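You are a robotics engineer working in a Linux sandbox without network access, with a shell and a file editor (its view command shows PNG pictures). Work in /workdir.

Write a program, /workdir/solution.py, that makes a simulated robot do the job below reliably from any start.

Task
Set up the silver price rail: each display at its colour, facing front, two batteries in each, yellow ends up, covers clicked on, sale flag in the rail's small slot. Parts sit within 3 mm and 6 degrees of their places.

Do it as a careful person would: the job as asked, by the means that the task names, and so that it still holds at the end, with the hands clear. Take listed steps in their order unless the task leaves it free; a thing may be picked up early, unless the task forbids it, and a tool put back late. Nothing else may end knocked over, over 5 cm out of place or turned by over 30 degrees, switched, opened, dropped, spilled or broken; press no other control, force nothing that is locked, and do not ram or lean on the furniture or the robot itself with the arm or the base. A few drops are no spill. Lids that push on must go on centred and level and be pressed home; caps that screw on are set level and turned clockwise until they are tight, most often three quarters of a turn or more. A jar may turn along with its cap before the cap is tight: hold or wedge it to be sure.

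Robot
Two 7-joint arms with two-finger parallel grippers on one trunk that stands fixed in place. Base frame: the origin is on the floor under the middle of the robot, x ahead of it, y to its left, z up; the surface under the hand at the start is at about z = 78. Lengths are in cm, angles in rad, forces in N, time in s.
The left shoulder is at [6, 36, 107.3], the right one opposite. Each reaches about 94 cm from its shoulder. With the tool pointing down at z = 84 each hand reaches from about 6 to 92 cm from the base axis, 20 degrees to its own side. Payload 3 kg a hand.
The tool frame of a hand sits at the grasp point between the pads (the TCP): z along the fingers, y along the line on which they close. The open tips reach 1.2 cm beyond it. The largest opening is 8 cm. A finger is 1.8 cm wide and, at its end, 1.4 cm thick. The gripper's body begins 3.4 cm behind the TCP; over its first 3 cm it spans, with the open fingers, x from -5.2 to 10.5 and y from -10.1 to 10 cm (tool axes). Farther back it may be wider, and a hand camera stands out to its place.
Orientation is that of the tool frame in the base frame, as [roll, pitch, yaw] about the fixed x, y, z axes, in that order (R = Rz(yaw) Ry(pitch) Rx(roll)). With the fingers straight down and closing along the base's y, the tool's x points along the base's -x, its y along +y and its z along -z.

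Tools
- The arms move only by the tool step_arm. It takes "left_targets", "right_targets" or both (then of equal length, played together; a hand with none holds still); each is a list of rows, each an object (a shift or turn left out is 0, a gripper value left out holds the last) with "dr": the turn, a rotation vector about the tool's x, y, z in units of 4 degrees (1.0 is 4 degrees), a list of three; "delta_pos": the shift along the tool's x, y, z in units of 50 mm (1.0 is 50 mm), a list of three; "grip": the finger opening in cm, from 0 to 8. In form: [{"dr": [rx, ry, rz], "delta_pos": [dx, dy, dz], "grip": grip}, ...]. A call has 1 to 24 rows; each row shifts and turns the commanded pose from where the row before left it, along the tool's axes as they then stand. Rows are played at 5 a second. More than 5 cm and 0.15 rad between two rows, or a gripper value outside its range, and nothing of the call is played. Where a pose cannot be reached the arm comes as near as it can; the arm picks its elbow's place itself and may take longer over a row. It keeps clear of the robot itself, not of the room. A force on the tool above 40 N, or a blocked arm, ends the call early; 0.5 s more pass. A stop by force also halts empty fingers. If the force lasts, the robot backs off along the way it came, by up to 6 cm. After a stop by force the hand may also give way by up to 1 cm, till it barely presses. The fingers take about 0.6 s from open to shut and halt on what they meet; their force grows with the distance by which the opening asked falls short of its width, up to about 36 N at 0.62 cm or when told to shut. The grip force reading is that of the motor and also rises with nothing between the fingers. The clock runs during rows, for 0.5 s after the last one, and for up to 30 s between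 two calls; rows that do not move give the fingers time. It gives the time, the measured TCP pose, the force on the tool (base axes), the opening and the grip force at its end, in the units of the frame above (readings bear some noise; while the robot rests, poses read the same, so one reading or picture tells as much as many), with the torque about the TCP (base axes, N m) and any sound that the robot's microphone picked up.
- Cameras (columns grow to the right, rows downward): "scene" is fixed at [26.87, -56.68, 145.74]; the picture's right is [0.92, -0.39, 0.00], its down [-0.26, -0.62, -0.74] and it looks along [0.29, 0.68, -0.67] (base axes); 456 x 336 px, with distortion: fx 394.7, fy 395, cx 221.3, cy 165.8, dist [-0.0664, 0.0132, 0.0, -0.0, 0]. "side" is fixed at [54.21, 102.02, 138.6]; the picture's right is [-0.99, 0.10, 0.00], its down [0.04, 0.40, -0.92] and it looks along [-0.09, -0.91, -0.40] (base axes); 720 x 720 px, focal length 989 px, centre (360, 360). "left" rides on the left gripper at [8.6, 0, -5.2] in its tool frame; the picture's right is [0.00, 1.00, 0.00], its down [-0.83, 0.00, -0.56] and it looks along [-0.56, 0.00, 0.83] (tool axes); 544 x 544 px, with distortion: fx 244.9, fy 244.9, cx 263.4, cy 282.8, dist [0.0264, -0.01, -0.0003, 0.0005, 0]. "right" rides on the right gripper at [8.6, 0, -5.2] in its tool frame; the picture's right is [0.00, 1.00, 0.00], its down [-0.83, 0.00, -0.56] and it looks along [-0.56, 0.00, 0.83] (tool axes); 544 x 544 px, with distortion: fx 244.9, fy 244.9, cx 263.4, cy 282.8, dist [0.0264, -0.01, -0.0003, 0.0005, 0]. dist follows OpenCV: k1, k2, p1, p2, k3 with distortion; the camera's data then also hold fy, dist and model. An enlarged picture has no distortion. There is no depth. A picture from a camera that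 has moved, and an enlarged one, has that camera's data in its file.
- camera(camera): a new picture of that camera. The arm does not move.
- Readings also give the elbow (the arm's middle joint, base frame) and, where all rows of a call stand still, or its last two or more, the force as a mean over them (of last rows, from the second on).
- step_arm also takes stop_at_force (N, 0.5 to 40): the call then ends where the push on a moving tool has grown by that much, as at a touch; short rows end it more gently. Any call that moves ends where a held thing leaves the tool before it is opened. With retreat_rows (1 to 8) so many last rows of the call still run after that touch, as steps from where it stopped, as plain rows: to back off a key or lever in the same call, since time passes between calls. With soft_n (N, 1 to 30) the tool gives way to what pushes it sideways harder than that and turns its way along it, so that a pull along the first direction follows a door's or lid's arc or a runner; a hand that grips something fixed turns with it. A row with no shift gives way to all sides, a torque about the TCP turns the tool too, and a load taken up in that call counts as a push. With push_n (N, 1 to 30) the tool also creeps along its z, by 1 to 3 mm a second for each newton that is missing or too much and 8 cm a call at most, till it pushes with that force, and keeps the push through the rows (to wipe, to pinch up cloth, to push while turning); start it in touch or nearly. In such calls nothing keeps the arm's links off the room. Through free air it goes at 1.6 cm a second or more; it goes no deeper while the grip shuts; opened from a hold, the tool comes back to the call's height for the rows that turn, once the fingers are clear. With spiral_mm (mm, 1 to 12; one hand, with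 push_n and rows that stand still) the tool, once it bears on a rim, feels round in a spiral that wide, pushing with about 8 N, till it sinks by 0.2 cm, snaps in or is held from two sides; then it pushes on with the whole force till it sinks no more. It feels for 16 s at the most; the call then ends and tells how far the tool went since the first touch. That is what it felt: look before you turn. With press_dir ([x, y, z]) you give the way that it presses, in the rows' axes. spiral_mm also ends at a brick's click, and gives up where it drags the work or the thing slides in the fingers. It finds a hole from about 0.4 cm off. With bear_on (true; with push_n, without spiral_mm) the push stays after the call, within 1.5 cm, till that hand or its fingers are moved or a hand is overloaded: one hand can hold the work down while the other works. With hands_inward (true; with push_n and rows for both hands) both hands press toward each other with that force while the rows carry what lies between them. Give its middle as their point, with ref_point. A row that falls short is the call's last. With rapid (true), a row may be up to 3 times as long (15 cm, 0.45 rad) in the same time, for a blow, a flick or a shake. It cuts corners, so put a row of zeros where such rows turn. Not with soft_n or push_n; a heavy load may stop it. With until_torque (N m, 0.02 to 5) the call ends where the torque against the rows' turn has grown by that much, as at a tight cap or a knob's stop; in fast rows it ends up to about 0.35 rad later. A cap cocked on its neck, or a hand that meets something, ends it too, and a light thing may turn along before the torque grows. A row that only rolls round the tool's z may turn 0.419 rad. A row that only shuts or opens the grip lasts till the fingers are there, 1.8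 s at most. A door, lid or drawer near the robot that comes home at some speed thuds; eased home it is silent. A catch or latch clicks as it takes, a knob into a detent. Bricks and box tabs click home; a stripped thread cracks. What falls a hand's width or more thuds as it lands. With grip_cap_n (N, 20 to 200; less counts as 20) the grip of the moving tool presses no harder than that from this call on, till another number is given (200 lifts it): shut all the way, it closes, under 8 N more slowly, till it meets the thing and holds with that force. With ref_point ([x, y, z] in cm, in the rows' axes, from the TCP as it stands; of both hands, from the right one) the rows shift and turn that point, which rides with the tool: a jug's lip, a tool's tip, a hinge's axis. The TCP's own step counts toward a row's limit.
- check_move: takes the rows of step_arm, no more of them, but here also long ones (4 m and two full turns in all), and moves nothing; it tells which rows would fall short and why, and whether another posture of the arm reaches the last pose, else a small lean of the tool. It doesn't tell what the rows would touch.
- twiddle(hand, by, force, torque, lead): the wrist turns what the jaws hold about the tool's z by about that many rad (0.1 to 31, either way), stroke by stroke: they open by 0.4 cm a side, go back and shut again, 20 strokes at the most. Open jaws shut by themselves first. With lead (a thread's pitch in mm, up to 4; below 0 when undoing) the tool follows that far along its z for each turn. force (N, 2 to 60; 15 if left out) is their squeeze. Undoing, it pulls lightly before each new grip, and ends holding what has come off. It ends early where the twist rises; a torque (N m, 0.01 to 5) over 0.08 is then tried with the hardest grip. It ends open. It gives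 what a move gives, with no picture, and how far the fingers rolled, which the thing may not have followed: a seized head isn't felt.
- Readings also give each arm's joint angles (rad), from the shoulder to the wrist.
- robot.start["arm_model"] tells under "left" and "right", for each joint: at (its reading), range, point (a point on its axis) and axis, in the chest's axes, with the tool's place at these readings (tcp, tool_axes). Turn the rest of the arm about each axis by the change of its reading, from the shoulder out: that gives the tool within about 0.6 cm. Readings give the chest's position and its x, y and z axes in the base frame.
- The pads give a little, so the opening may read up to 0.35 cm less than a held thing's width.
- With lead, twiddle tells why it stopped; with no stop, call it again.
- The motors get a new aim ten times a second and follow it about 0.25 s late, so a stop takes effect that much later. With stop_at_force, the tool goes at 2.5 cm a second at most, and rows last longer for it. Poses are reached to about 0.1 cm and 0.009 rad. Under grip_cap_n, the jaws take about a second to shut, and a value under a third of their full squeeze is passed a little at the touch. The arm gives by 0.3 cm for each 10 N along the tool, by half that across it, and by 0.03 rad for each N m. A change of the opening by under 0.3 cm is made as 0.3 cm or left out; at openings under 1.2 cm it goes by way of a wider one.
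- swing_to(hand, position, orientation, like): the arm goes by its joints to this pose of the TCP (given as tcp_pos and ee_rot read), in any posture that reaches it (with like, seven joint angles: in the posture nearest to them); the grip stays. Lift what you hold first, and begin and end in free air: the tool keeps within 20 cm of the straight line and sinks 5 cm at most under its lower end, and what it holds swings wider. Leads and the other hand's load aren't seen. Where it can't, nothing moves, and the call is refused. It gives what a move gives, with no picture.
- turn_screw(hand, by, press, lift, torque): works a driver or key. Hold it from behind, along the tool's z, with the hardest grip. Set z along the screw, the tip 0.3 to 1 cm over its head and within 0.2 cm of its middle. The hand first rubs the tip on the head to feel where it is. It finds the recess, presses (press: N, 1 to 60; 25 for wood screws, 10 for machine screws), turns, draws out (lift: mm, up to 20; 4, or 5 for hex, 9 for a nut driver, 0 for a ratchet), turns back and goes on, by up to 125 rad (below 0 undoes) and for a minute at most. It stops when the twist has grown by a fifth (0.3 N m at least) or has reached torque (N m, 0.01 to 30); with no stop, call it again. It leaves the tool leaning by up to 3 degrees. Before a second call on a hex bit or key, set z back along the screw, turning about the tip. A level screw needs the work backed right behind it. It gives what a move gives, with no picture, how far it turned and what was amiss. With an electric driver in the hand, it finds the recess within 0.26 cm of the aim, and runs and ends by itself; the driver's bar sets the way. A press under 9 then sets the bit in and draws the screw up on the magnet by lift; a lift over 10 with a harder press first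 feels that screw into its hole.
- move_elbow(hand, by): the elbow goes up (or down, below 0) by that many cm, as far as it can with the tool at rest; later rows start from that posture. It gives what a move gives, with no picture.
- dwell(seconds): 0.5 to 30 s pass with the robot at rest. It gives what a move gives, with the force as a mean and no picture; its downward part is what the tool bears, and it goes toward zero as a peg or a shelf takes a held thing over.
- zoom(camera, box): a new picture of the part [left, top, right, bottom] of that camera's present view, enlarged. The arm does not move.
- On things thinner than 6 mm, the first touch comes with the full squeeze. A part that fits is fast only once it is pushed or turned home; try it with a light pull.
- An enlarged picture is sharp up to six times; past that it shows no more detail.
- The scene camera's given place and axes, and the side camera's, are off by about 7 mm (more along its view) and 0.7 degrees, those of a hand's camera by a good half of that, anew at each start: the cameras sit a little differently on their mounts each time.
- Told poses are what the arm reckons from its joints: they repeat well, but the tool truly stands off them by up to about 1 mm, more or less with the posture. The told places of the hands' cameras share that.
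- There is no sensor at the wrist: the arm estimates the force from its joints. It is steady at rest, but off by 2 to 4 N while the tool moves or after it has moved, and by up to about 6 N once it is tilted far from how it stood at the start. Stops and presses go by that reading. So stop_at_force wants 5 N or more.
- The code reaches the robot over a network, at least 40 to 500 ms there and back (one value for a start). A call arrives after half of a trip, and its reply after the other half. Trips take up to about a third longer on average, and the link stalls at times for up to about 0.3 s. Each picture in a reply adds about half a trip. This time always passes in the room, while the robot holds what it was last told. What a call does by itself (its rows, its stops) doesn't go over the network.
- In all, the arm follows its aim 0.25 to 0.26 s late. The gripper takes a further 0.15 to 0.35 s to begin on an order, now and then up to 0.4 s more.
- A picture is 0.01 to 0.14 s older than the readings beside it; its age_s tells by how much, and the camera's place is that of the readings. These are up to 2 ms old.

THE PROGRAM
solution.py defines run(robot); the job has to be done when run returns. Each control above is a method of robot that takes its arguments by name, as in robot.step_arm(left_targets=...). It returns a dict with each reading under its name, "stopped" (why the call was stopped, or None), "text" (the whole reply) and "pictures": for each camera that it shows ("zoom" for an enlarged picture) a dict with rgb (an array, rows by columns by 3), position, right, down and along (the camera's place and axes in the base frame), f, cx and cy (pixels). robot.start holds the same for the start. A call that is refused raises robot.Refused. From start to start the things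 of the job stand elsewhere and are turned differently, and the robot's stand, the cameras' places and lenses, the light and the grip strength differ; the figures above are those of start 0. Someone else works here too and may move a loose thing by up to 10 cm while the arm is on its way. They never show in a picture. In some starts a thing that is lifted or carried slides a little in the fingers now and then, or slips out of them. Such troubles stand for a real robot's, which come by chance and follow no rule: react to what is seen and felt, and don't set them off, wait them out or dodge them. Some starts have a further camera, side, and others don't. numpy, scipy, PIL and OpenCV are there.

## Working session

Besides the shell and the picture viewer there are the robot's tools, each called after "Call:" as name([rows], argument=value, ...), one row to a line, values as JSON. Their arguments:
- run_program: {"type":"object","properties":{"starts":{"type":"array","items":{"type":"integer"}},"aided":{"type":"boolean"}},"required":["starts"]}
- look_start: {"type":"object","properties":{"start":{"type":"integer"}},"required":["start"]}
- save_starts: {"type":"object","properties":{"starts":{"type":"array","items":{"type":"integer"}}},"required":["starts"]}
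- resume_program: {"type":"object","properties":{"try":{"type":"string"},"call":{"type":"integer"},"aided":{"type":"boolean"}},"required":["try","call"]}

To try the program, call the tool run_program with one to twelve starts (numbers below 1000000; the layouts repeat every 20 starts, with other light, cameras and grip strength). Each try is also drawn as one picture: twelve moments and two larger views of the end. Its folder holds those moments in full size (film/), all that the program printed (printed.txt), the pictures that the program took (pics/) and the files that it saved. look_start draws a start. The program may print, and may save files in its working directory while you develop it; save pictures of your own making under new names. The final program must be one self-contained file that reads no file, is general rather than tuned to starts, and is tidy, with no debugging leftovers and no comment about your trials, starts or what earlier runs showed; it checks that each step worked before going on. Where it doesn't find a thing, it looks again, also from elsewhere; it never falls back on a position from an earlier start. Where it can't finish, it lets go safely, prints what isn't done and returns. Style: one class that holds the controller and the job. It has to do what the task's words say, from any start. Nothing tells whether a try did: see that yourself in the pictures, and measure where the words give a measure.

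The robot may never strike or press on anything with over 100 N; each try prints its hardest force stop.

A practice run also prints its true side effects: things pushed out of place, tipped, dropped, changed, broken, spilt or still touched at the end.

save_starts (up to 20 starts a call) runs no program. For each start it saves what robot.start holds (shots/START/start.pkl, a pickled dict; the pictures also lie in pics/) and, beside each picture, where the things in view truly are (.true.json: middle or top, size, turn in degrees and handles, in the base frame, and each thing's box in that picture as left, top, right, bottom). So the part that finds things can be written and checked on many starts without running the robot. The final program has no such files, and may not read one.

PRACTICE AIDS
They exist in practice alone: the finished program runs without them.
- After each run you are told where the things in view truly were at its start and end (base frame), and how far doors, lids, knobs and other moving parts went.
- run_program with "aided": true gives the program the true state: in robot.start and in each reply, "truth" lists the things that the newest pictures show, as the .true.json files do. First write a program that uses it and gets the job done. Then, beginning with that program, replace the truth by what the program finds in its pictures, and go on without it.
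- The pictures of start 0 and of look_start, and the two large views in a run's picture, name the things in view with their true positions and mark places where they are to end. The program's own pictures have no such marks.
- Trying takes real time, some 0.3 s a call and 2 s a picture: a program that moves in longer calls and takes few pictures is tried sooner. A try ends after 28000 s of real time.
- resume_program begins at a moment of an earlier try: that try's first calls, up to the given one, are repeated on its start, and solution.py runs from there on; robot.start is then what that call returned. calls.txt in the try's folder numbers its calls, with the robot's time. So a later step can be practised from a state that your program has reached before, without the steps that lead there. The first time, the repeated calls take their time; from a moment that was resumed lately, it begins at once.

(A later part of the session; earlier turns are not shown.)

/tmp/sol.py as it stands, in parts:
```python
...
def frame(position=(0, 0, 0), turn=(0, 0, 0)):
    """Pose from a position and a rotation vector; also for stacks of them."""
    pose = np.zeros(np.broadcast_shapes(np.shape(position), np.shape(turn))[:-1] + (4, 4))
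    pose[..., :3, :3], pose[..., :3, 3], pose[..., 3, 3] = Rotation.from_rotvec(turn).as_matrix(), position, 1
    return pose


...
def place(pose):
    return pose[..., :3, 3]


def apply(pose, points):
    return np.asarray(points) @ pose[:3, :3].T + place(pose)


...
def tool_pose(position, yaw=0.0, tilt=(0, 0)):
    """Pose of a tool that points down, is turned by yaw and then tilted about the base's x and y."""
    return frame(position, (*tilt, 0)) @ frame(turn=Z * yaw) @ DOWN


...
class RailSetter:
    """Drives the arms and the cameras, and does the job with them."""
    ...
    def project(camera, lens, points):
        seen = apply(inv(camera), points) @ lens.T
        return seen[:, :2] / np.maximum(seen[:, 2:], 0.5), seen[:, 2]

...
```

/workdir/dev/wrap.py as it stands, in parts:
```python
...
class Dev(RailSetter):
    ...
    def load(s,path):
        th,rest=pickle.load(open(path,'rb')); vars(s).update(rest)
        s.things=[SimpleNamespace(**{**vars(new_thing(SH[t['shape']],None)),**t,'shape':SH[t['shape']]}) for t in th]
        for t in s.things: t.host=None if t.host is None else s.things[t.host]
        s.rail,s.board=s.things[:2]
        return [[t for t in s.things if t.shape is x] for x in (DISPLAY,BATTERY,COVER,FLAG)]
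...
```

```bash
cd /workdir/dev; cat src/d_job.py
```

```text
    # ---- finding things

    def nearest_hand(self, point):
        return min(SIDES, key=lambda hand: norm(point - SHOULDERS[hand]) - 10 * (hand == self.hand))

    def rail_views(self):
        """Wide pictures of the table, one after the other, from ever new places."""
        yield from [self.make_view(hand, self.robot.start["pictures"][hand]) for hand in SIDES]
        for x, y in product((60, 45, 72), (5, 25, -18)):
            self.use(self.nearest_hand(np.array([x, y, TABLE_HEIGHT])))
            yield self.look_from(np.array([x, y, TABLE_HEIGHT]), 0, 0, 40)

    def survey(self):
        """Finds the rail and the board, calibrates the cameras on them and returns the pictures."""
        for view in self.rail_views():
            self.things = []
            if not self.discover(RAIL, None, [view], np.array([60, 3, TABLE_HEIGHT + 1.4]), (26, 38, 1.2)):
                continue
            middle, views = apply(self.things.pop().pose, (-6, -4, 0)), []
            for hand, side in SIDES.items():
                self.use(hand)
                views += [self.look_from(middle + (x, y * side, 0), yaw, pitch, distance)
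                          for (x, y), yaw, pitch, distance in SURVEY]
            for shape, hue, depth in ((RAIL, None, 1.5), (BOARD, BLUE, 2.9)):
                any(self.discover(shape, hue, [one], middle - Z * depth, (18, 18, 0.8)) for one in views[::len(SURVEY)])
            if len(self.things) == 2 and self.calibrate(self.things, views):
                self.rail, self.board = self.things
                return views
        raise RuntimeError("the rail and its parts board were not found")

    def mark_hues(self, views):
        """The hues of the colour marks in front of the rail's pockets."""
        hues = []
        for y in POCKETS:
            points, sightings = apply(self.rail.pose, (-1.85, y, 1.5) + spaced(7, 0.5) * Y), []
            for view in views:
                camera = self.camera(view)
                pixels = self.project(camera, view.lens, points)[0].round().astype(int)
                inside = ((pixels >= 0) & (pixels < view.gap.shape[::-1])).all(1)
                sightings += [view.hsv[0][row, column] for column, row in pixels[inside] if view.hsv[1][row, column] > 0.4]
            angles = np.exp(1j * np.radians(sightings))
            hues.append(sightings[np.argmin(abs(angles[:, None] - angles).sum(1))])
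        return hues

    def collect(self, shape, hue, wanted, views):
        """Finds the parts of one kind, with more pictures for those that the views don't show."""
        found = self.discover(shape, hue, views, apply(self.board.pose, (0, 0, -0.7)), (15, 28, 1.0), wanted)
        while len(found) < wanted:
            found.append(new_thing(shape, hue))
            if not self.search(found[-1], self.board_spots()):
                raise RuntimeError(f"a {shape.name} was not found")
            self.things.append(found[-1])
        return found

    def board_spots(self):
        """Places on the board, each with the sides that it is to be looked at from."""
        return [(apply(self.board.pose, (-3, y, 0)), sides) for sides in SIGHTS for y in (-16, 0, 16)]

    def inspect(self, thing, pose):
        """Looks closely at where a thing may be, and takes its pose from these pictures if they show it."""
        views = [self.look_from(place(pose), yaw, pitch, 19, (pose, thing.shape.size + 1.5)) for yaw, pitch in CLOSE_UPS]
        poses = self.candidates(thing, views, self.strewn(thing, place(pose), 1.5), 6)
        score = self.scorer(thing, views)
        alike = QUARTER_TURNS[norm(abs(QUARTER_TURNS[:, :3, :3]) @ thing.shape.size - thing.shape.size, axis=1) < 0.5]
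        poses = [self.climb(score, turned, np.repeat((0.15, 0.03), 3)) for best in poses[:1] for turned in best @ alike]
        return bool(poses) and self.confirm(thing, poses[score(np.array(poses), blur=0.06).argmax()], views, least=0.68)

    def follow_neighbours(self, thing, views):
        """Notes where the loose parts next to a thing have been pushed."""
        for part in self.things:
            if part.host and not part.fitted and part is not thing and part is not self.held \
                    and gap_between([self.box(part)], [self.box(thing)]) < 4:
                poses = self.candidates(part, views, self.strewn(part, place(part.pose), 5), 3)
                ratings = self.scorer(part, views)(np.array([part.pose] + poses), blur=0.1)
                if poses and ratings[1] > max(0.62, ratings[0] + 0.1):
                    self.confirm(part, poses[0], views)

    def search(self, thing, spots):
        """Looks for a thing round each of the spots in turn."""
        for middle, sides in spots:
            if not self.held:
                self.use(self.nearest_hand(middle))
            views = [self.look_from(middle, yaw, pitch, 30) for yaw, pitch in sides]
            poses = self.candidates(thing, views, self.strewn(thing, middle, 14), 8)
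            if poses and self.scorer(thing, views)(poses[0][None], blur=0.1)[0] > 0.55 and self.inspect(thing, poses[0]):
                self.follow_neighbours(thing, views)
                return True
        return False

    def find_again(self, thing):
        """Searches for a thing that has been moved or has fallen, first round its last place."""
        middle = np.r_[place(thing.pose)[:2], place(self.board.pose)[2]]
        return self.search(thing, [(middle, sides) for sides in SIGHTS[:2]] + self.board_spots())

    # ---- planning

    def clearance(self, tool, opening, part):
        """How far the hand would be from every thing but the part; the fingertips may just touch the board."""
        ground = self.solids(self.board) + [self.table()]
        boxes = [(raised(pose, -0.4), size) for pose, size in ground]
        boxes += [box for thing in self.things if thing is not part and thing is not self.board for box in self.solids(thing)]
        return gap_between(hand_boxes(tool, opening), boxes)

    def headroom(self, tool, part):
        """How far above a pose the hand has to stay to let go of the part freely."""
        lifts = np.arange(0, 2.5, 0.1)
        free = self.clearance(frame(np.outer(lifts, Z)) @ tool, part.width + 1, part) > 0.15
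        return lifts[free.argmax()] if free.any() else np.inf

    @staticmethod
    def goal(part):
        """Where a part is to end, upright, with its host as last measured."""
        return raised(levelled(part.host.pose @ part.seat), part.shape.size[2] / 2 - part.shape.entry)

    @staticmethod
    def grasp_pose(part, hold):
        """The tool at its place on the part; straight down where it would lean only a little."""
        tool = part.pose @ hold["tool"]
        return tool_pose(place(tool), tool_yaw(tool)) if tool[2, 2] < -0.995 else tool

    def meeting(self, left, right):
        """Where a part is passed on: over the board, with the hands in these holds slanting evenly toward it."""
        across = unit(right[..., :3, 2] - left[..., :3, 2] + 0.001 * left[..., :3, 1])
        ahead = unit(np.cross(left[..., :3, 2] + right[..., :3, 2] + 0.3 * left[..., :3, 0], across))
        pose = frame(place(self.board.pose) + 24 * Z + 0 * across)
        pose[..., :3, :3] = np.stack([ahead, across, np.cross(ahead, across)], -2)
        return pose

    def passing_costs(self, left, right):
        """How hard it is for the two hands to take these holds on one part at the same time."""
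        gap = gap_between(*(hand_boxes(hold["tool"], hold["width"] + 1.2) for hold in (left, right)))
        pose = self.meeting(left["tool"], right["tool"])
        cost = strain("left", pose @ left["tool"]) + strain("right", pose @ right["tool"])
        return np.where(gap > 0.3, cost + 2 * ramp(gap, 1.0, 0.3), np.inf)

    def seating_costs(self, part, hand):
        """How hard it is to seat a part, for each of its turns and holds."""
        shape = part.shape
        tools = raised(self.goal(part), max(0.2, shape.entry - 1.8)) @ shape.turns[:, None] @ shape.holds["tool"]
        free = (self.clearance(tools, shape.holds["width"] + 1, part) > 0.15) & (tools[..., 2, 2] < -0.99)
        return np.where(free, strain(hand, tools), np.inf)

    def choose(self, part, taking_costs):
        """The next hold, from which the part gets seated with the fewest hand-overs and the least strain."""
        holds = part.shape.holds
        seating = {hand: self.seating_costs(part, hand) for hand in SIDES}
        to_go = {hand: seating[hand].min(0) + holds["cost"] for hand in SIDES}
        for passes in range(4):
            if passes:
                passing = self.passing_costs(holds[:, None], holds)
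                to_go = {"left": (passing + to_go["right"]).min(1) + holds["cost"],
                         "right": (passing.T + to_go["left"]).min(1) + holds["cost"]}
            cost, hand, index = min((cost, hand, index) for hand, costs in taking_costs.items()
                                    for index, cost in enumerate(costs + part.misses + to_go[hand]))
            if cost < np.inf:
                return SimpleNamespace(hand=hand, index=index, hold=holds[index], passes=passes,
                                       turn=part.shape.turns[seating[hand][:, index].argmin()])
        return None

    def rolled(self, pose):
        """The pose of a round part, turned about its axis till its y is level: along the rail if it stands."""
        side = np.cross(Z, pose[:3, 2]) if abs(pose[2, 2]) < 0.99 else self.rail.pose[:3, 1]
        return pose @ frame(turn=Z * np.arctan2(-side @ pose[:3, 0], side @ pose[:3, 1]))

    def plan(self, part):
        """How to pick a part up from where it is, or None if the hands can't get at it."""
        if part.shape is BATTERY:
            part.pose = self.rolled(part.pose)
        holds = part.shape.holds
        tools = np.array([self.grasp_pose(part, hold) for hold in holds])
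        narrow, wide = (self.clearance(tools, holds["width"] + play, part) > 0.15 for play in (1, 2))
        costs = np.where(narrow & (tools[:, 2, 2] < -0.65), 0.5 * ~wide + 10 * (1 + tools[:, 2, 2]), np.inf)
        plan = self.choose(part, {hand: costs + strain(hand, tools) + (hand != self.hand) for hand in SIDES})
        if plan:
            roomy = self.clearance(self.grasp_pose(part, plan.hold), plan.hold["width"] + 2, part) > 0.15
            plan.opening = plan.hold["width"] + 1 + roomy
        return plan

    def way_out(self, part):
        """The shifts, step by step, that take a part along the board to where it has more room; None if there are none."""
        sole = corners(*self.box(part))[:, 2].min()
        blocks = [box for box in self.obstacles(but=part) if corners(*box)[:, 2].max() > sole + 1.1]
        ways = frame(np.multiply.outer(np.linspace(0, 1, 6), self.random.uniform(-5, 5, (300, 3)) * (X + Y)))
        room = gap_between(self.solids(part, ways @ part.pose), blocks)
        margin = BOARD.size / 2 - abs(place(inv(self.board.pose) @ ways[-1] @ part.pose))
        gain = np.minimum(room[-1], 5) - room[0] - 0.2 * norm(place(ways[-1]), axis=1)
        gain *= (margin[:, :2].min(1) > 3) & (room.min(0) > np.minimum(room[0], 0.5) - 0.2)
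        return ways[:, gain.argmax()] if gain.max() > 0 else None

    def touch_for(self, part, way):
        """The hand and the pose in which its shut fingers can stay on top of a part along a way; None if they can't."""
        sky = place(part.pose) + 100 * Z
        crest = sky - Z * first_hit(sky, -Z[None], [self.box(part)])
        choices = list(product([0 * X, *spokes(8) * 0.4], np.arange(8) * np.pi / 4, (0, -0.3, 0.3, -0.6, 0.6)))
        tools = np.array([backed(tool_pose(crest + aside, heading(self.rail.pose) + yaw) @ frame(turn=Y * pitch), FINGERTIP)
                          for aside, yaw, pitch in choices])
        costs = np.array([2 * norm(aside) + 4 * abs(pitch) for aside, _, pitch in choices])
        costs[self.clearance(way[:, None] @ tools, 0, part).min(0) < 0.15] = np.inf
        cost, hand, index = min((cost, hand, index) for hand in SIDES
                                for index, cost in enumerate(costs + strain(hand, tools)))
        return (hand, tools[index]) if cost < np.inf else None

    # ---- handling

    @staticmethod
    def box(thing):
        return thing.pose, thing.shape.size

    def holding(self):
        """Tells whether the part is still between the fingers."""
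        if self.held and self.opening < 0.55 * self.held.width:
            self.held = None
        return self.held is not None

    def grasp(self, part, hold):
        """Closes in on a part that lies ahead of the open fingers, and shuts them on it."""
        opening = self.opening
        spread = STANDING if part.pose[2, 2] > 0.99 else LOOSE
        if not self.locate(part, [self.look(self.box(part))], spread):
            return False
        tool = self.grasp_pose(part, hold)
        self.move(backed(tool, FINGERTIP + 0.6 - apply(inv(tool), corners(*self.box(part)))[:, 2].min()))
        if not self.locate(part, [self.look(self.box(part))], spread):
            return False
        tool = self.grasp_pose(part, hold)
        if not self.feel(tool) and apply(inv(self.tool), place(tool))[2] > 0.35:
            return False
        self.grip(0)
        if abs(self.opening - hold["width"]) > 0.35:
            self.grip(opening)
            return False
        return True

    def take(self, part):
        """Notes that the working hand now holds a part."""
        self.held, part.in_tool, part.width = part, inv(self.tool) @ part.pose, self.opening

    def pick(self, part, plan):
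        """Takes the part and draws it out of its place."""
        self.use(plan.hand)
        self.travel(self.grasp_pose(part, plan.hold), grip=plan.opening)
        if not self.grasp(part, plan.hold):
            part.misses[plan.index] += 1
            return False
        part.origin = part.pose
        self.take(part)
        self.rise()
        return self.holding()

    def drag(self, part):
        """Draws a fallen part that the fingers can't get round into the open, with their tips on top of it."""
        lying = abs(part.pose[2, part.shape.size.argmax()]) < 0.95
        way = self.way_out(part) if lying else None
        touch = way is not None and self.touch_for(part, way)
        if touch:
            hand, tool = touch
            self.use(hand)
            self.travel(raised(tool, 1.5), grip=0)
            self.move(raised(tool, 1.5), stride=2)
            self.feel(raised(tool, -0.8))
            self.move(way[-1] @ self.tool, stride=0.4, stop_at_force=15, push_n=5, press_dir=(-self.tool[2, :3]).tolist())
            self.rise()

    def hand_over(self, part):
        """Passes the held part to the other hand; returns that hand's plan, or None if it went wrong."""
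        giver, taker = self.hand, OTHER[self.hand]
        self.locate(part, [self.look(self.box(part))], LOOSE, least=0.68)
        holds = {giver: {"tool": inv(part.in_tool), "width": part.width}, taker: part.shape.holds}
        plan = self.choose(part, {taker: self.passing_costs(holds["left"], holds["right"])})
        if not plan:
            return None
        holds[taker] = plan.hold
        self.travel(self.meeting(holds["left"]["tool"], holds["right"]["tool"]) @ inv(part.in_tool))
        if not self.holding():
            return None
        self.hand, self.held = taker, None
        self.move(backed(part.pose @ plan.hold["tool"], 20), grip=plan.hold["width"] + 1.2)
        self.move(backed(part.pose @ plan.hold["tool"], 7))
        keeper = taker if self.grasp(part, plan.hold) else giver
        self.hand = OTHER[keeper]
        self.grip(holds[self.hand]["width"] + 1.2)
        self.move(backed(self.tool, 14), stride=2)
        self.use(keeper)
        self.take(part)
        return plan if keeper == taker and self.holding() else None

    def look_at_seat(self, part):
        """An enlarged picture of a part and of the stretch of its host that shows where its seat is."""
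        size = (5.0, 14.0, 0.0) if part.host is self.rail else (2.2, 8.4, 3.0)
        middle = place(part.seat) if part.host is self.rail else Z * 2
        return self.look(self.box(part), (part.host.pose @ frame(middle), np.array(size)))

    def measure_load(self, view):
        """Measures how the part sits in the fingers, where it may have slid."""
        return any(self.locate(self.held, [view], scale * np.array(HELD), self.tool[:3, :3], least)
                   for scale, least in ((1, 0.62), (2.5, 0.62), (1, 0.5)))

    def carry(self, part):
        """Brings the held part beside and above its seat and measures both; returns that picture."""
        for _ in range(3):
            tool = self.goal(part) @ inv(part.in_tool)
            aside = 3.0 * np.sign(tool[:2, 1] @ (SHOULDERS[self.hand] - place(tool))[:2])
            self.travel(tool @ frame(Y * aside))
            if not self.holding():
                return None
            view = self.look_at_seat(part)
            self.measure_load(view)
            if self.locate(part.host, [view], STANDING):
                return view
            if not self.find_again(self.rail):
                return None
        return None

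    def line_up(self, part, shift, first_view, heights):
        """Lowers the held part to just above its seat, correcting by what each picture shows."""
        sole = corners(frame(-Z * part.shape.size[2] / 2), part.shape.size * (X + Y))
        aside = frame(self.tool[:3, :2] @ shift)
        for height in heights:
            self.feel(raised(aside @ self.goal(part), part.shape.entry + height) @ inv(part.in_tool))
            if not self.holding():
                return False
            view = self.look_at_seat(part)
            measured = self.measure_load(view)
            self.locate(part.host, [first_view, view], MEASURED)
            miss = apply(part.pose, sole) - apply(aside @ self.goal(part), sole)
            if measured and height < 0.5 and abs(miss[:, :2]).max() < 0.06:
                break
        return True

    def standoff(self, part):
        """How high a part stands over its seat; infinite if it is not in line with the seat."""
        ends = np.outer((-0.5, 0.5), Z * part.shape.size[2])
        foot, top = apply(part.pose, ends) - apply(self.goal(part), ends)
        in_line = norm(foot[:2]) < 0.55 and norm((top - foot)[:2]) < 0.12 * part.shape.size[2] and abs(top[2] - foot[2]) < 0.5
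        return foot[2] if in_line and foot[2] > -0.6 else np.inf

    def insert(self, part):
        """Sets the held part into its seat, as deep as the fingers allow."""
        first_view = self.carry(part)
        if first_view is None:
            return False
        above = raised(self.goal(part), part.shape.entry + 2.0) @ inv(part.in_tool)
        self.travel(above)
        self.move(above)
        for attempt, shift in enumerate(RETRIES):
            if not self.line_up(part, shift, first_view, (0.4, 0.4, 0.4) if attempt else (1.3, 0.4, 0.4, 0.4)):
                return False
            short = self.headroom(self.goal(part) @ inv(part.in_tool), part)
            short = short if 0.2 < short < np.inf else -0.15
            self.feel(raised(self.tool, place(self.goal(part))[2] + short - place(part.pose)[2]))
            if not self.holding():
                return False
            self.measure_load(self.look(self.box(part)))
            if self.standoff(part) < max(short, 0) + 0.38:
                return True
            self.move(raised(self.tool, max(0.5, place(self.goal(part))[2] + part.shape.entry + 0.4 - place(part.pose)[2])))
        return False

    def press(self, part):
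        """Presses on a part, harder step by step, till it clicks or the force is reached; then eases off."""
        limit = 36 if part.shape is COVER else 10
        for depth in (0.5, *[0.25] * 11):
            pushed = self.move(raised(self.tool, -depth), stride=0.2)
            part.clicked = any(sound in str(self.reply.get("heard")) for sound in ("snap", "click"))
            force = self.reply[self.hand + "_ft_force"][2]
            if part.clicked or force > limit or not pushed:
                break
        self.move(raised(self.tool, max(0.0, force / 20)))

    def push_home(self, part):
        """Presses a part that is in its seat, but not home, with the shut fingers."""
        touch = tool_pose(np.r_[place(part.pose)[:2], self.top(part) + FINGERTIP], tool_yaw(self.tool))
        self.travel(touch, grip=0)
        self.feel(raised(touch, -0.2))
        self.press(part)
        self.rise()

    def let_go(self):
        part, self.held = self.held, None
        self.grip(part.width + 1.0)
        self.rise()

    def put_down(self):
        """Sets the held part down where it came from."""
        tool = self.held.origin @ inv(self.held.in_tool)
        if tool[2, 2] > -0.65:
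            tool = tool_pose(place(self.held.origin))
        self.travel(tool)
        self.feel(tool)
        if self.holding():
            self.let_go()

    def transfer(self, part, plan):
        """Takes a part to its seat, or else back to where it was."""
        plan = plan if self.pick(part, plan) else None
        while plan and plan.passes:
            plan = self.hand_over(part)
        if plan:
            part.seat = part.seat @ plan.turn
        if plan and self.insert(part):
            if part.shape is COVER:
                self.press(part)
            self.let_go()
        elif self.holding():
            self.put_down()
        self.rise()

    def seen_in_seat(self, part):
        """Looks for a part in its seat if it was last over it."""
        if self.standoff(part) == np.inf:
            return False
        self.set_pose(part, self.goal(part))
        return self.locate(part, [self.look_at_seat(part)], (0.2, 0.2, 0.4, 0.03, 0.03, 0.03))

    def fit(self, part, plan):
        """Tries once to bring a part home, and looks where it then is."""
        part.tries += 1
        if plan:
            self.transfer(part, plan)
        else:
            self.drag(part)
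        for pushes in range(3):
            if not (self.seen_in_seat(part) or part.clicked or self.find_again(part)):
                raise RuntimeError(f"a {part.shape.name} was lost")
            latched = part.shape is not COVER or part.clicked or pushes == 2
            part.fitted = latched and self.standoff(part) < 0.3
            if part.fitted or pushes == 2 or self.standoff(part) > part.shape.entry - 0.4:
                break
            self.push_home(part)

    # ---- the job

    def take_stock(self):
        """Finds all parts and gives each its seat; returns them in the stages of the job."""
        views = self.survey()
        hues = self.mark_hues(views)
        views = [views[index] for index in (0, 5, 1, 6)]
        displays = [self.collect(DISPLAY, hue, 1, views)[0] for hue in hues]
        flags = self.collect(FLAG, RED, 1, views)
        batteries = self.collect(BATTERY, YELLOW, 6, views)
        covers = self.collect(COVER, None, 3, views)
        for parts in (batteries, covers):
            parts.sort(key=lambda part: apply(inv(self.rail.pose), place(part.pose)) @ (-0.1, 1, 0))
        seats = [(self.rail, (0, y, 1.5)) for y in POCKETS]
        seats += [(display, (0, y, 3.4)) for display in displays for y in BORES]
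        seats += [(display, (0, 0, 4.4)) for display in displays] + [(self.rail, (0, SLOT, 1.5))]
        for part, (host, mouth) in zip(displays + batteries + covers + flags, seats):
            part.host, part.seat = host, frame(mouth)
        return displays, batteries, covers, flags

    def assemble(self, stages):
        """Fits the parts stage by stage, first those that are easiest to take."""
        for parts in stages:
            while waiting := [part for part in parts if not part.fitted]:
                plans = [self.plan(part) for part in waiting]
                best = np.argmin([100 * plan.passes + plan.hold["cost"] if plan else 1000 + part.tries
                                  for part, plan in zip(waiting, plans)])
                if waiting[best].tries == 12:
                    raise RuntimeError(f"a {waiting[best].shape.name} could not be brought home")
                self.fit(waiting[best], plans[best])

    def work(self):
        try:
            self.assemble(self.take_stock())
            print("The price rail is set up.")
        except Exception as error:
            waiting = [thing.shape.name for thing in self.things if thing.host and not thing.fitted]
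            print(f"Stopped: {error}. Not fitted: {', '.join(waiting) or 'all parts'}.")
            if self.holding():
                self.put_down()
        for hand in SIDES:
            self.park(hand)


def run(robot):
    RailSetter(robot).work()
```

```bash
cd /workdir/dev; cat wrap.py; echo ------; cat h.py; echo ------; cat p3.py; echo -----; cat pc.py; cat ed.py
```

```text
import pickle, time, traceback, os
NAMES={'display':'price display','battery':'battery','cover':'battery cover','sale flag':'sale flag','rail':'price rail','parts board':'parts board'}
SH={x.name:x for x in (BOARD,RAIL,DISPLAY,BATTERY,COVER,FLAG)}
class Spy:
    def __init__(s,r): s.r=r; s.start=r.start; s.Refused=r.Refused; s.truth=r.start.get('truth',[]); s.n=0; s.t=0; s.ev=[]
    def __getattr__(s,name):
        def f(**k):
            o=getattr(s.r,name)(**k); s.n+=1; s.truth=o.get('truth',s.truth); s.t=o.get('t',s.t)
            if name=='step_arm':
                h='left' if 'left_targets' in k else 'right'; st=o['stopped'] or ''
                far=[l[l.find('(row'):] for l in o['text'].split('\n') if 'reach' in l or 'short' in l]
                if far and 'stretched' not in far[0]: s.ev.append(f'LIMIT@{s.n} {far[0][:40]}')
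                note('  step',s.n,h[0],len(k[h+'_targets']),o[h+'_tcp_pos'],'F',o[h+'_ft_force'],'w',o[h+'_width'],'q',np.array(o[h+'_joint angles']).round(1),st[20:70],o.get('heard',''),*far)
                if 'left the' in st: s.ev.append(f'SLIP@{s.n} z{o[h+"_tcp_pos"][2]}')
                elif st and 'changed by' not in st: s.ev.append(f'STOP@{s.n} {st[-50:]}')
                if o.get('heard') and o['heard']!='snap': s.ev.append(f'heard {o["heard"]}@{s.n}')
            elif name not in ('zoom','camera'): note('  call',s.n,name,np.array(o.get(k.get('hand','left')+'_joint angles',0)),o.get('stopped')); s.ev.append(f'{name}@{s.n}')
            return o
        return f
LOG=open('log.txt','w')
def note(*a): print(*a,file=LOG,flush=True)
np.set_printoptions(precision=2,suppress=True,linewidth=250)
def show(p):
    return 'None' if not p else f"{p.hand[0]} passes {p.passes} at {place(p.hold['tool'])} way {p.hold['tool'][:3,2]} cl {p.hold['tool'][:3,1]} c {p.hold['cost']:.1f}"
class Dev(RailSetter):
    def __init__(s,r):
        super().__init__(r); s.V=[]; s.M=[]; s.ev=r.ev; s.tries=0
    def snap(s,t): return (id(t),t.shape.name,t.hue,t.pose.copy())
    def make_view(s,hand,picture):
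        v=super().make_view(hand,picture); v.n=len(s.V); v.call=s.robot.n
        s.V.append(dict(call=s.robot.n,hand=hand,pic={k:x for k,x in picture.items() if k!='rgb'},screens=v.screens,load=id(v.load) if v.load else None,load_boxes=v.load_boxes,tool=s.tools[hand],truth=s.robot.truth,width=s.reply[hand+'_width'],other=(s.tools[OTHER[hand]],s.reply[OTHER[hand]+'_width'])))
        return v
    def err(s,th,pose):
        T=[t for t in s.robot.truth if t['name']==NAMES[th.shape.name]]
        if not T or pose is None: return None
        t=min(T,key=lambda t:norm(place(pose)-t['centre']))
        return np.r_[place(pose)-t['centre'],(np.degrees(heading(pose))-t['yaw'])%180-90 if th.shape is not BATTERY else 0,np.degrees(np.arccos(np.clip(pose[2,2],-1,1))),t['tilt']]
    def measure(s,thing,views,spread,axes=AXES,least=0.5):
        rec=dict(thing=s.snap(thing),things=[s.snap(t) for t in s.things],views=[v.n for v in views],spread=spread,axes=axes,errors=dict(s.camera_errors),held=thing is s.held,call=s.robot.n,truth=s.robot.truth)
        p=super().measure(thing,views,spread,axes,-1); s.rating=s.scorer(thing,views)(p[None],blur=0.06)[0]; p=p if s.rating>least+0.01 else None; rec.update(pose=p,rating=s.rating); s.M.append(rec)
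        note('   M%d'%(len(s.M)-1),thing.shape.name,'HELD' if thing is s.held else '',[v.call for v in views],'r %.2f'%s.rating,'FAIL' if p is None else f'moved {offset(thing.pose,p,axes)*np.repeat((1,57.3),3)} err {s.err(thing,p)}', place(inv(s.tool)@p) if thing is s.held and p is not None else '')
        if p is None and s.rail and s.tries is not None: s.ev.append(f'nofit {thing.shape.name[:3]} M{len(s.M)-1} {s.rating:.2f}')
        if p is not None and thing is s.held and norm(place(p)-place(thing.pose))>0.42: s.ev.append(f'slid {norm(place(p)-place(thing.pose)):.1f}')
        return p
    def calibrate(s,l,v):
        r=super().calibrate(l,v); note('CAL',r,[offset(np.eye(4),s.camera_errors[h])*np.repeat((1,100),3) for h in SIDES],[s.err(t,t.pose) for t in l]); return r
    def line_up(s,*a):
        s.tries+=1; return super().line_up(*a)
    def push_home(s,p):
        s.ev.append(f'push@{s.robot.n}'); return super().push_home(p)
    def find_again(s,t):
        n=s.robot.n; k=s.tries; s.tries=None; r=super().find_again(t); s.tries=k; s.ev.append(f'refind {t.shape.name}@{n} {r} {place(t.pose)} up{t.pose[2,2]:.2f} e{s.err(t,t.pose)}'); return r
    def take_stock(s):
        try:
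            r=super().take_stock()
            if s.ev: print('before:',*[e for e in s.ev if not e.startswith('nofit')],end='; ')
            s.ev.clear(); return r
        except BaseException: note(traceback.format_exc()); raise
    def dump(s):
        th=[dict(vars(t),shape=t.shape.name,host=next((i for i,o in enumerate(s.things) if o is t.host),None)) for t in s.things]
        pickle.dump((th,{k:getattr(s,k) for k in ('hand','mounts','camera_errors','whites','lenses')}),open(f'state_{s.robot.n}.pkl','wb'))
    def load(s,path):
        th,rest=pickle.load(open(path,'rb')); vars(s).update(rest)
        s.things=[SimpleNamespace(**{**vars(new_thing(SH[t['shape']],None)),**t,'shape':SH[t['shape']]}) for t in th]
        for t in s.things: t.host=None if t.host is None else s.things[t.host]
        s.rail,s.board=s.things[:2]
        return [[t for t in s.things if t.shape is x] for x in (DISPLAY,BATTERY,COVER,FLAG)]
    def choose(s,part,c):
        p=super().choose(part,c)
        if s.held: note('NEXT',show(p))
        return p
    def hand_over(s,part):
        n=s.robot.n; r=super().hand_over(part); s.ev.append(f'pass@{n} {"ok" if r else "FAILED"}'); return r
    def touch_for(s,part,way):
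        r=super().touch_for(part,way); s.ev.append(f'drag@{s.robot.n} {place(way[-1])[:2]} '+(f'{r[0][0]} z{r[1][:3,2]}' if r else 'NOTOUCH')); return r
    def grasp(s,part,hold):
        r=super().grasp(part,hold)
        if not r: s.ev.append(f'nograsp@{s.robot.n}')
        return r
    def fit(s,part,plan):
        s.dump(); note('FIT',part.shape.name,place(part.pose),'call',s.robot.n,show(plan)); s.tries=0
        if not plan: s.ev.append('NOPLAN')
        try: super().fit(part,plan); r=part.fitted
        except BaseException: note(traceback.format_exc()); print(*s.ev); raise
        note('FIT END',r,s.tries,s.ev)
        print(part.shape.name[0]+s.hand[0].upper()+str(s.tries)+('' if r else ' not yet'),*s.ev,end='; '); s.ev.clear(); return r
RESUME=None
def run(robot):
    s=Dev(Spy(robot)); t=time.time()
    try:
        if RESUME: s.take_stock=lambda: s.load(RESUME)
        s.work()
    finally:
        print(*s.ev,'real %.0f cpu %.0f pics %d'%(time.time()-t,time.process_time(),len(s.V)))
        pickle.dump((s.V,s.M,s.whites),open('log.pkl','wb'))
------

# harness: drops the next waiting part of a kind somewhere, then lets the program recover it
def drop(s,part,xy,yaw,tilt,height):
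    while not s.pick(part,s.plan(part)): s.rise(); assert s.find_again(part)
    tool=tool_pose((0,0,0),yaw*SIDES[s.hand],tilt); pose=tool@part.in_tool
    spot=apply(s.rail.pose,(*xy,0)); tool[:3,3]=np.r_[spot[:2],height+abs(pose[2,:3])@part.shape.size/2]-place(pose)
    while s.clearance(tool,3+part.width,part)<0.3 or gap_between(s.solids(part,tool@part.in_tool),s.obstacles(part))<0.05: tool=raised(tool,0.2)
    s.travel(tool); s.feel(tool); s.held=None; s.grip(part.width+3); s.rise()
def lay(s,part,xy,yaw,roll=0):
    """stands a battery somewhere, tips it over toward yaw with the fingers"""
    while not s.pick(part,s.plan(part)): s.rise(); assert s.find_again(part)
    spot=apply(s.rail.pose,(*xy,0)); spot[2]=place(s.board.pose)[2]-0.2
    best=None
    for flip in (0,np.pi):
      for lean in (0.6,0.5,0.4):
        way=np.array([np.cos(yaw),np.sin(yaw),0]); tool=frame(turn=np.cross(Z,way)*lean)@tool_pose((0,0,0),yaw+flip); pose=tool@part.in_tool
        tool[:3,3]=spot+Z*(0.15+abs(pose[2,:3])@part.shape.size/2)-way*1.0-place(pose)
        while s.clearance(tool,2+part.width,part)<0.2: tool=raised(tool,0.2)
        c=place(tool)[2]+0.2*strain(s.hand,tool)-3*lean
        if best is None or c<best[0]: best=c,tool
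    tool=best[1]; s.travel(tool); s.feel(tool); s.held=None; s.grip(part.width+2); s.rise()
def scenario(s,stages):
    for kind,*args in DROPS:
        waiting=[p for p in stages[kind] if not p.fitted]
        part=min(waiting,key=lambda p:(lambda q:q.hold['cost']+10*q.passes if q else 99)(s.plan(p)))
        (drop if len(args)==4 else lay)(s,part,*args); print('\nDROP',kind,args[0],end=': '); note('DROP',kind,args[0],s.robot.n)
        if not s.find_again(part): print('LOST',*s.ev); return
        for _ in range(6):
            if not part.fitted:
                plan=s.plan(part); print(show(plan),end=' '); s.fit(part,plan)
Dev.assemble=scenario
------
from p1 import *
c=load(sys.argv[1])
for part in [t for t in c.things if t.host and abs(t.pose[2,2])<0.9]:
    print(part.shape.name,apply(inv(c.rail.pose),place(part.pose)))
    way=c.way_out(part); print(place(way[-1]))
    sky = place(part.pose) + 100 * Z
    crest = sky - Z * first_hit(sky, -Z[None], [c.box(part)]); print(crest)
    for aside in (0,-0.4):
      for yaw,pitch in ((0,0.6),(0,-0.6),(0,0.8),(0,-0.8)):
        tool=backed(tool_pose(crest+aside*X,heading(c.rail.pose)+yaw)@frame(turn=Y*pitch),FINGERTIP)
        print(aside,yaw,pitch,tool[:3,2],[round(float(strain(h,tool)),1) for h in SIDES],c.clearance(way@tool,0,part),np.array([gap_between([b],c.obstacles(part)) for b in hand_boxes(tool,0)]))
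-----
# pc.py run call,call,... : montage of the pictures taken at these calls
from rep import *
from mont import mont
R=Run(sys.argv[1]); want=list(map(int,sys.argv[2].split(',')))
ims=[]
for n,v in enumerate(R.V):
    if v['call'] in want:
        im=cv2.resize(cv2.imread(R.files[n]),(500,500)); cv2.putText(im,str(v['call']),(5,25),0,0.8,(0,255,255),2); ims.append(im)
mont(ims,'/tmp/a.png',3)
class F:
    """with F('src/x.py') as f: f.rep(a,b); f.between(a,b,new)"""
    def __init__(s,p): s.p='/workdir/dev/'+p
    def __enter__(s): s.s=open(s.p).read(); return s
    def __exit__(s,e,*a):
        if e is None: open(s.p,'w').write(s.s)
    def rep(s,a,b):
        assert a in s.s,a
        s.s=s.s.replace(a,b,1)
    def between(s,a,b,new):
        i=s.s.index(a); j=s.s.index(b,i) if b else len(s.s); s.s=s.s[:i]+new+s.s[j:]
```

```bash
cd /workdir/dev; cat p1.py; python3 p3.py ../runs/041_start3/state_114.pkl; ls ../runs/041_start3 ../runs/041_start3/film
```

```text
# offline planner test from a state dump
from off import *
SH={x.name:x for x in (BOARD,RAIL,DISPLAY,BATTERY,COVER,FLAG)}
def load(path):
    c=RailSetter.__new__(RailSetter); c.random=np.random.default_rng(0); c.held=None
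    th,rest=pickle.load(open(path,'rb')); vars(c).update(rest)
    c.things=[SimpleNamespace(**{**vars(new_thing(SH[t["shape"]],None)),**t,'shape':SH[t['shape']]}) for t in th]
    for t in c.things: t.host=None if t.host is None else c.things[t.host]
    c.rail,c.board=c.things[:2]; return c
def show(p):
    return 'None' if not p else f"{p.hand[0]} passes {p.passes} at {place(p.hold['tool'])} way {p.hold['tool'][:3,2]} cl {p.hold['tool'][:3,1]} c {p.hold['cost']:.1f}"
if __name__=='__main__':
    print({k:len(v.holds) for k,v in SH.items()})
    import glob
    for f in sorted(glob.glob('/workdir/runs/021_start7/state_*'))+sorted(glob.glob('/workdir/runs/021_start3/state_*'),key=lambda f:int(f.split('_')[-1][:-4]))[3::3]:
        c=load(f); print(f)
        kind=next(k for k in (DISPLAY,BATTERY,COVER,FLAG) if any(t.shape is k and not t.fitted for t in c.things))
        for t in c.things:
            if t.shape is kind and not t.fitted:
                t0=time.time(); p=c.plan(t); print('  ',t.shape.name,place(t.pose),show(p),'%.2f'%(time.time()-t0), p and '%.2f %.2f'%(tool_yaw(c.grasp_pose(t,p.hold)),tool_yaw(c.goal(t)@p.turn@p.hold['tool'])))
battery [-3.14  6.69 -0.88]
[-4.72  1.66 -0.  ]
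[54.4   7.65 80.42]
0 0 0.6 [-0.56 -0.   -0.83] [0.1, 1.4] [-3.32 -3.33 -2.64 -2.64 -1.88 -1.89] [-1.28 -1.47 -1.28 -1.41 -3.32 -1.04 -1.6   2.96 -1.55]
0 0 -0.6 [ 0.56  0.   -0.83] [2.3, 2.2] [-0.52 -0.52 -0.52 -0.5   0.03  0.56] [-0.04  1.06 -0.04  1.06  2.94  3.45  0.33  5.16 -0.92]
0 0 0.8 [-0.72 -0.   -0.7 ] [0.3, 2.5] [-2.38 -3.32 -4.08 -3.42 -3.42 -3.12] [-1.5  -2.03 -1.5  -1.41 -2.38 -0.71 -0.88  3.29 -1.55]
0 0 -0.8 [ 0.72  0.   -0.7 ] [inf, inf] [-2.75 -2.75 -2.75 -2.46 -1.79 -1.35] [ 0.08  1.52  0.08  1.52  2.88  2.25  1.73  2.89 -3.15]
-0.4 0 0.6 [-0.56 -0.   -0.83] [0.1, 1.3] [-3.54 -3.   -2.33 -2.33 -1.55 -1.89] [-0.88 -1.07 -0.88 -1.04 -3.54 -1.27 -1.95  2.73 -1.55]
-0.4 0 -0.6 [ 0.56  0.   -0.83] [2.4, 2.3] [-0.52 -0.52 -0.52 -0.27  0.26  0.58] [ 0.36  1.44  0.36  1.44  3.34  3.43  0.73  5.16 -0.92]
-0.4 0 0.8 [-0.72 -0.   -0.7 ] [0.2, 2.5] [-2.78 -3.72 -3.8  -3.14 -3.5  -2.84] [-1.1  -1.63 -1.1  -1.42 -2.78 -1.   -1.28  3.   -1.55]
-0.4 0 -0.8 [ 0.72  0.   -0.7 ] [inf, inf] [-2.75 -2.75 -2.75 -2.18 -1.5  -1.35] [ 0.46  1.85  0.46  1.85  2.78  2.08  2.13  2.89 -3.15]
battery [-3.94 -0.82 -0.89]
[-3.02  0.99  0.  ]
[53.63  0.13 80.41]
0 0 0.6 [-0.56 -0.   -0.83] [0.1, 0.1] [-3.46 -2.96 -3.15 -3.35 -3.55 -3.74] [-0.49 -0.7  -0.49 -0.69 -3.46 -1.5  -2.37  2.5  -1.55]
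0 0 -0.6 [ 0.56  0.   -0.83] [2.4, 2.4] [-2.49 -2.15 -1.8  -1.46 -1.12 -0.78] [ 0.59  1.83  0.59  1.83  3.59  3.41  1.1   5.12 -2.49]
0 0 0.8 [-0.72 -0.   -0.7 ] [1.1, 1.2] [-3.17 -3.78 -4.   -3.58 -3.55 -3.74] [-0.71 -1.13 -0.71 -1.25 -3.17 -1.29 -1.65  2.71 -2.35]
0 0 -0.8 [ 0.72  0.   -0.7 ] [inf, inf] [-4.05 -3.7  -3.27 -2.83 -2.4  -1.97] [ 0.45  1.84  0.45  1.84  2.49  2.06  2.5   2.86 -4.05]
-0.4 0 0.6 [-0.56 -0.   -0.83] [0.1, 0.1] [-3.13 -2.95 -3.15 -3.35 -3.55 -3.75] [-0.09 -0.59 -0.09 -0.59 -3.13 -1.72 -2.75  2.28 -1.22]
-0.4 0 -0.6 [ 0.56  0.   -0.83] [2.4, 2.4] [-2.26 -1.92 -1.58 -1.24 -0.9  -0.56] [ 0.59  2.23  0.59  2.23  3.26  3.42  1.5   5.13 -2.26]
-0.4 0 0.8 [-0.72 -0.   -0.7 ] [1.0, 1.1] [-3.57 -4.14 -3.72 -3.35 -3.55 -3.75] [-0.31 -1.12 -0.31 -1.12 -3.57 -1.57 -2.05  2.43 -2.35]
-0.4 0 -0.8 [ 0.72  0.   -0.7 ] [inf, inf] [-3.85 -3.41 -2.98 -2.55 -2.11 -1.68] [ 0.45  1.84  0.45  1.84  2.21  2.06  2.9   2.86 -3.85]
../runs/041_start3:
calls.txt
film
film.png
log.pkl
log.txt
pics
printed.txt
solution.py
state_104.pkl
state_114.pkl
state_124.pkl
state_134.pkl
state_144.pkl
state_154.pkl
state_21.pkl
state_31.pkl
state_41.pkl
state_51.pkl
state_61.pkl
state_73.pkl

../runs/041_start3/film:
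00_178s.png
01_198s.png
02_223s.png
03_256s.png
04_287s.png
05_327s.png
06_346s.png
07_389s.png
08_436s.png
09_485s.png
10_540s.png
11_577s.png
```

```bash
cd /workdir/dev; cat off.py; cat > s2.py <<'E'
from off import *
import json
im=cv2.imread('/workdir/start0/pics/000_side.png'); j=json.load(open('/workdir/start0/pics/000_side.json')); print(j)
E
python3 s2.py; ls ../shots | head -30; ls ../shots/0 ../shots/0/pics
```

```text
import sys,pickle,time,numpy as np,cv2
from types import SimpleNamespace
src=''.join(open('/workdir/dev/src/'+f).read() for f in ('a_head.py','b_ctl.py','c_vis.py','d_job.py') if __import__('os').path.exists('/workdir/dev/src/'+f))
open('/tmp/sol.py','w').write(src); sys.path.insert(0,'/tmp')
from sol import *
np.set_printoptions(precision=2,suppress=True,linewidth=200)
NAMES={'display':'price display','battery':'battery','cover':'battery cover','sale flag':'sale flag','rail':'price rail','parts board':'parts board'}
def err(th,truth):
    T=[t for t in truth if t['name']==NAMES[th.shape.name]]
    if not T: return None
    t=min(T,key=lambda t:norm(place(th.pose)-t['centre']))
    return np.r_[place(th.pose)-t['centre'],(np.degrees(heading(th.pose))-t['yaw']-90+90)%180-90,np.degrees(np.arccos(min(1,th.pose[2,2])))]
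def draw(s,view,things,k=1,window=0.05):
    im=np.clip(view.image*170,0,255).astype(np.uint8)[...,::-1]; im=cv2.resize(im,None,fx=k,fy=k,interpolation=cv2.INTER_CUBIC)
    for th in things:
        m=s.match(th,th.pose,view,window)
        if not m: continue
        px,_=s.project(s.camera(view),view.lens,apply(th.pose,m.points))
        for a,b in zip(px,m.pixels):
            cv2.circle(im,tuple(((b+.5)*k*16-8).astype(int).tolist()),12,(0,0,255),-1,cv2.LINE_AA,4)
            cv2.circle(im,tuple(((a+.5)*k*16-8).astype(int).tolist()),12,(0,255,0),-1,cv2.LINE_AA,4)
    return im
{'position': [54.21, 102.02, 138.6], 'right': [-0.9949, 0.1013, 0.0], 'down': [0.0408, 0.4009, -0.9152], 'along': [-0.0927, -0.9105, -0.403], 'f': 989.1, 'cx': 360.0, 'cy': 360.0, 'age_s': 0.034}
0
1
10
11
12
13
14
15
16
17
18
19
2
3
4
5
6
7
8
9
../shots/0:
pics
start.pkl

../shots/0/pics:
000_left.json
000_left.png
000_left.true.json
000_right.json
000_right.png
000_right.true.json
000_scene.json
000_scene.png
000_scene.true.json
000_side.json
000_side.png
000_side.true.json
```

```bash
cd /workdir/dev; cat > s2.py <<'E'
from off import *
import json
im=cv2.imread('/workdir/start0/pics/000_side.png'); j=json.load(open('/workdir/start0/pics/000_side.json'))
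cam=frame(j['position']); cam[:3,:3]=np.array([j['right'],j['down'],j['along']]).T
K=np.array([[j['f'],0,j['cx']],[0,j['f'],j['cy']],[0,0,1]])
tool=tool_pose((48.54,24.57,107.99))
c=RailSetter.project(cam,K,place(tool)[None])[0][0]; print(c)
x0,y0=int(c[0])-130,int(c[1])-230; k=3
crop=cv2.resize(im[y0:y0+300,x0:x0+330],None,fx=k,fy=k,interpolation=cv2.INTER_CUBIC)
for x in range(-6,13,2):
  for z in range(-14,1,2):
    p=(RailSetter.project(cam,K,apply(tool,[[x,0,z]]))[0][0]-(x0,y0))*k
    cv2.circle(crop,tuple(p.astype(int).tolist()),2,(0,0,255) if x*z else (0,255,0),-1)
p=(RailSetter.project(cam,K,apply(tool,[[8.6,0,-5.2]]))[0][0]-(x0,y0))*k; cv2.circle(crop,tuple(p.astype(int).tolist()),4,(255,0,0),-1)
cv2.imwrite('/tmp/a.png',crop)
E
python3 s2.py
```

```text
[333.86 321.22]
```

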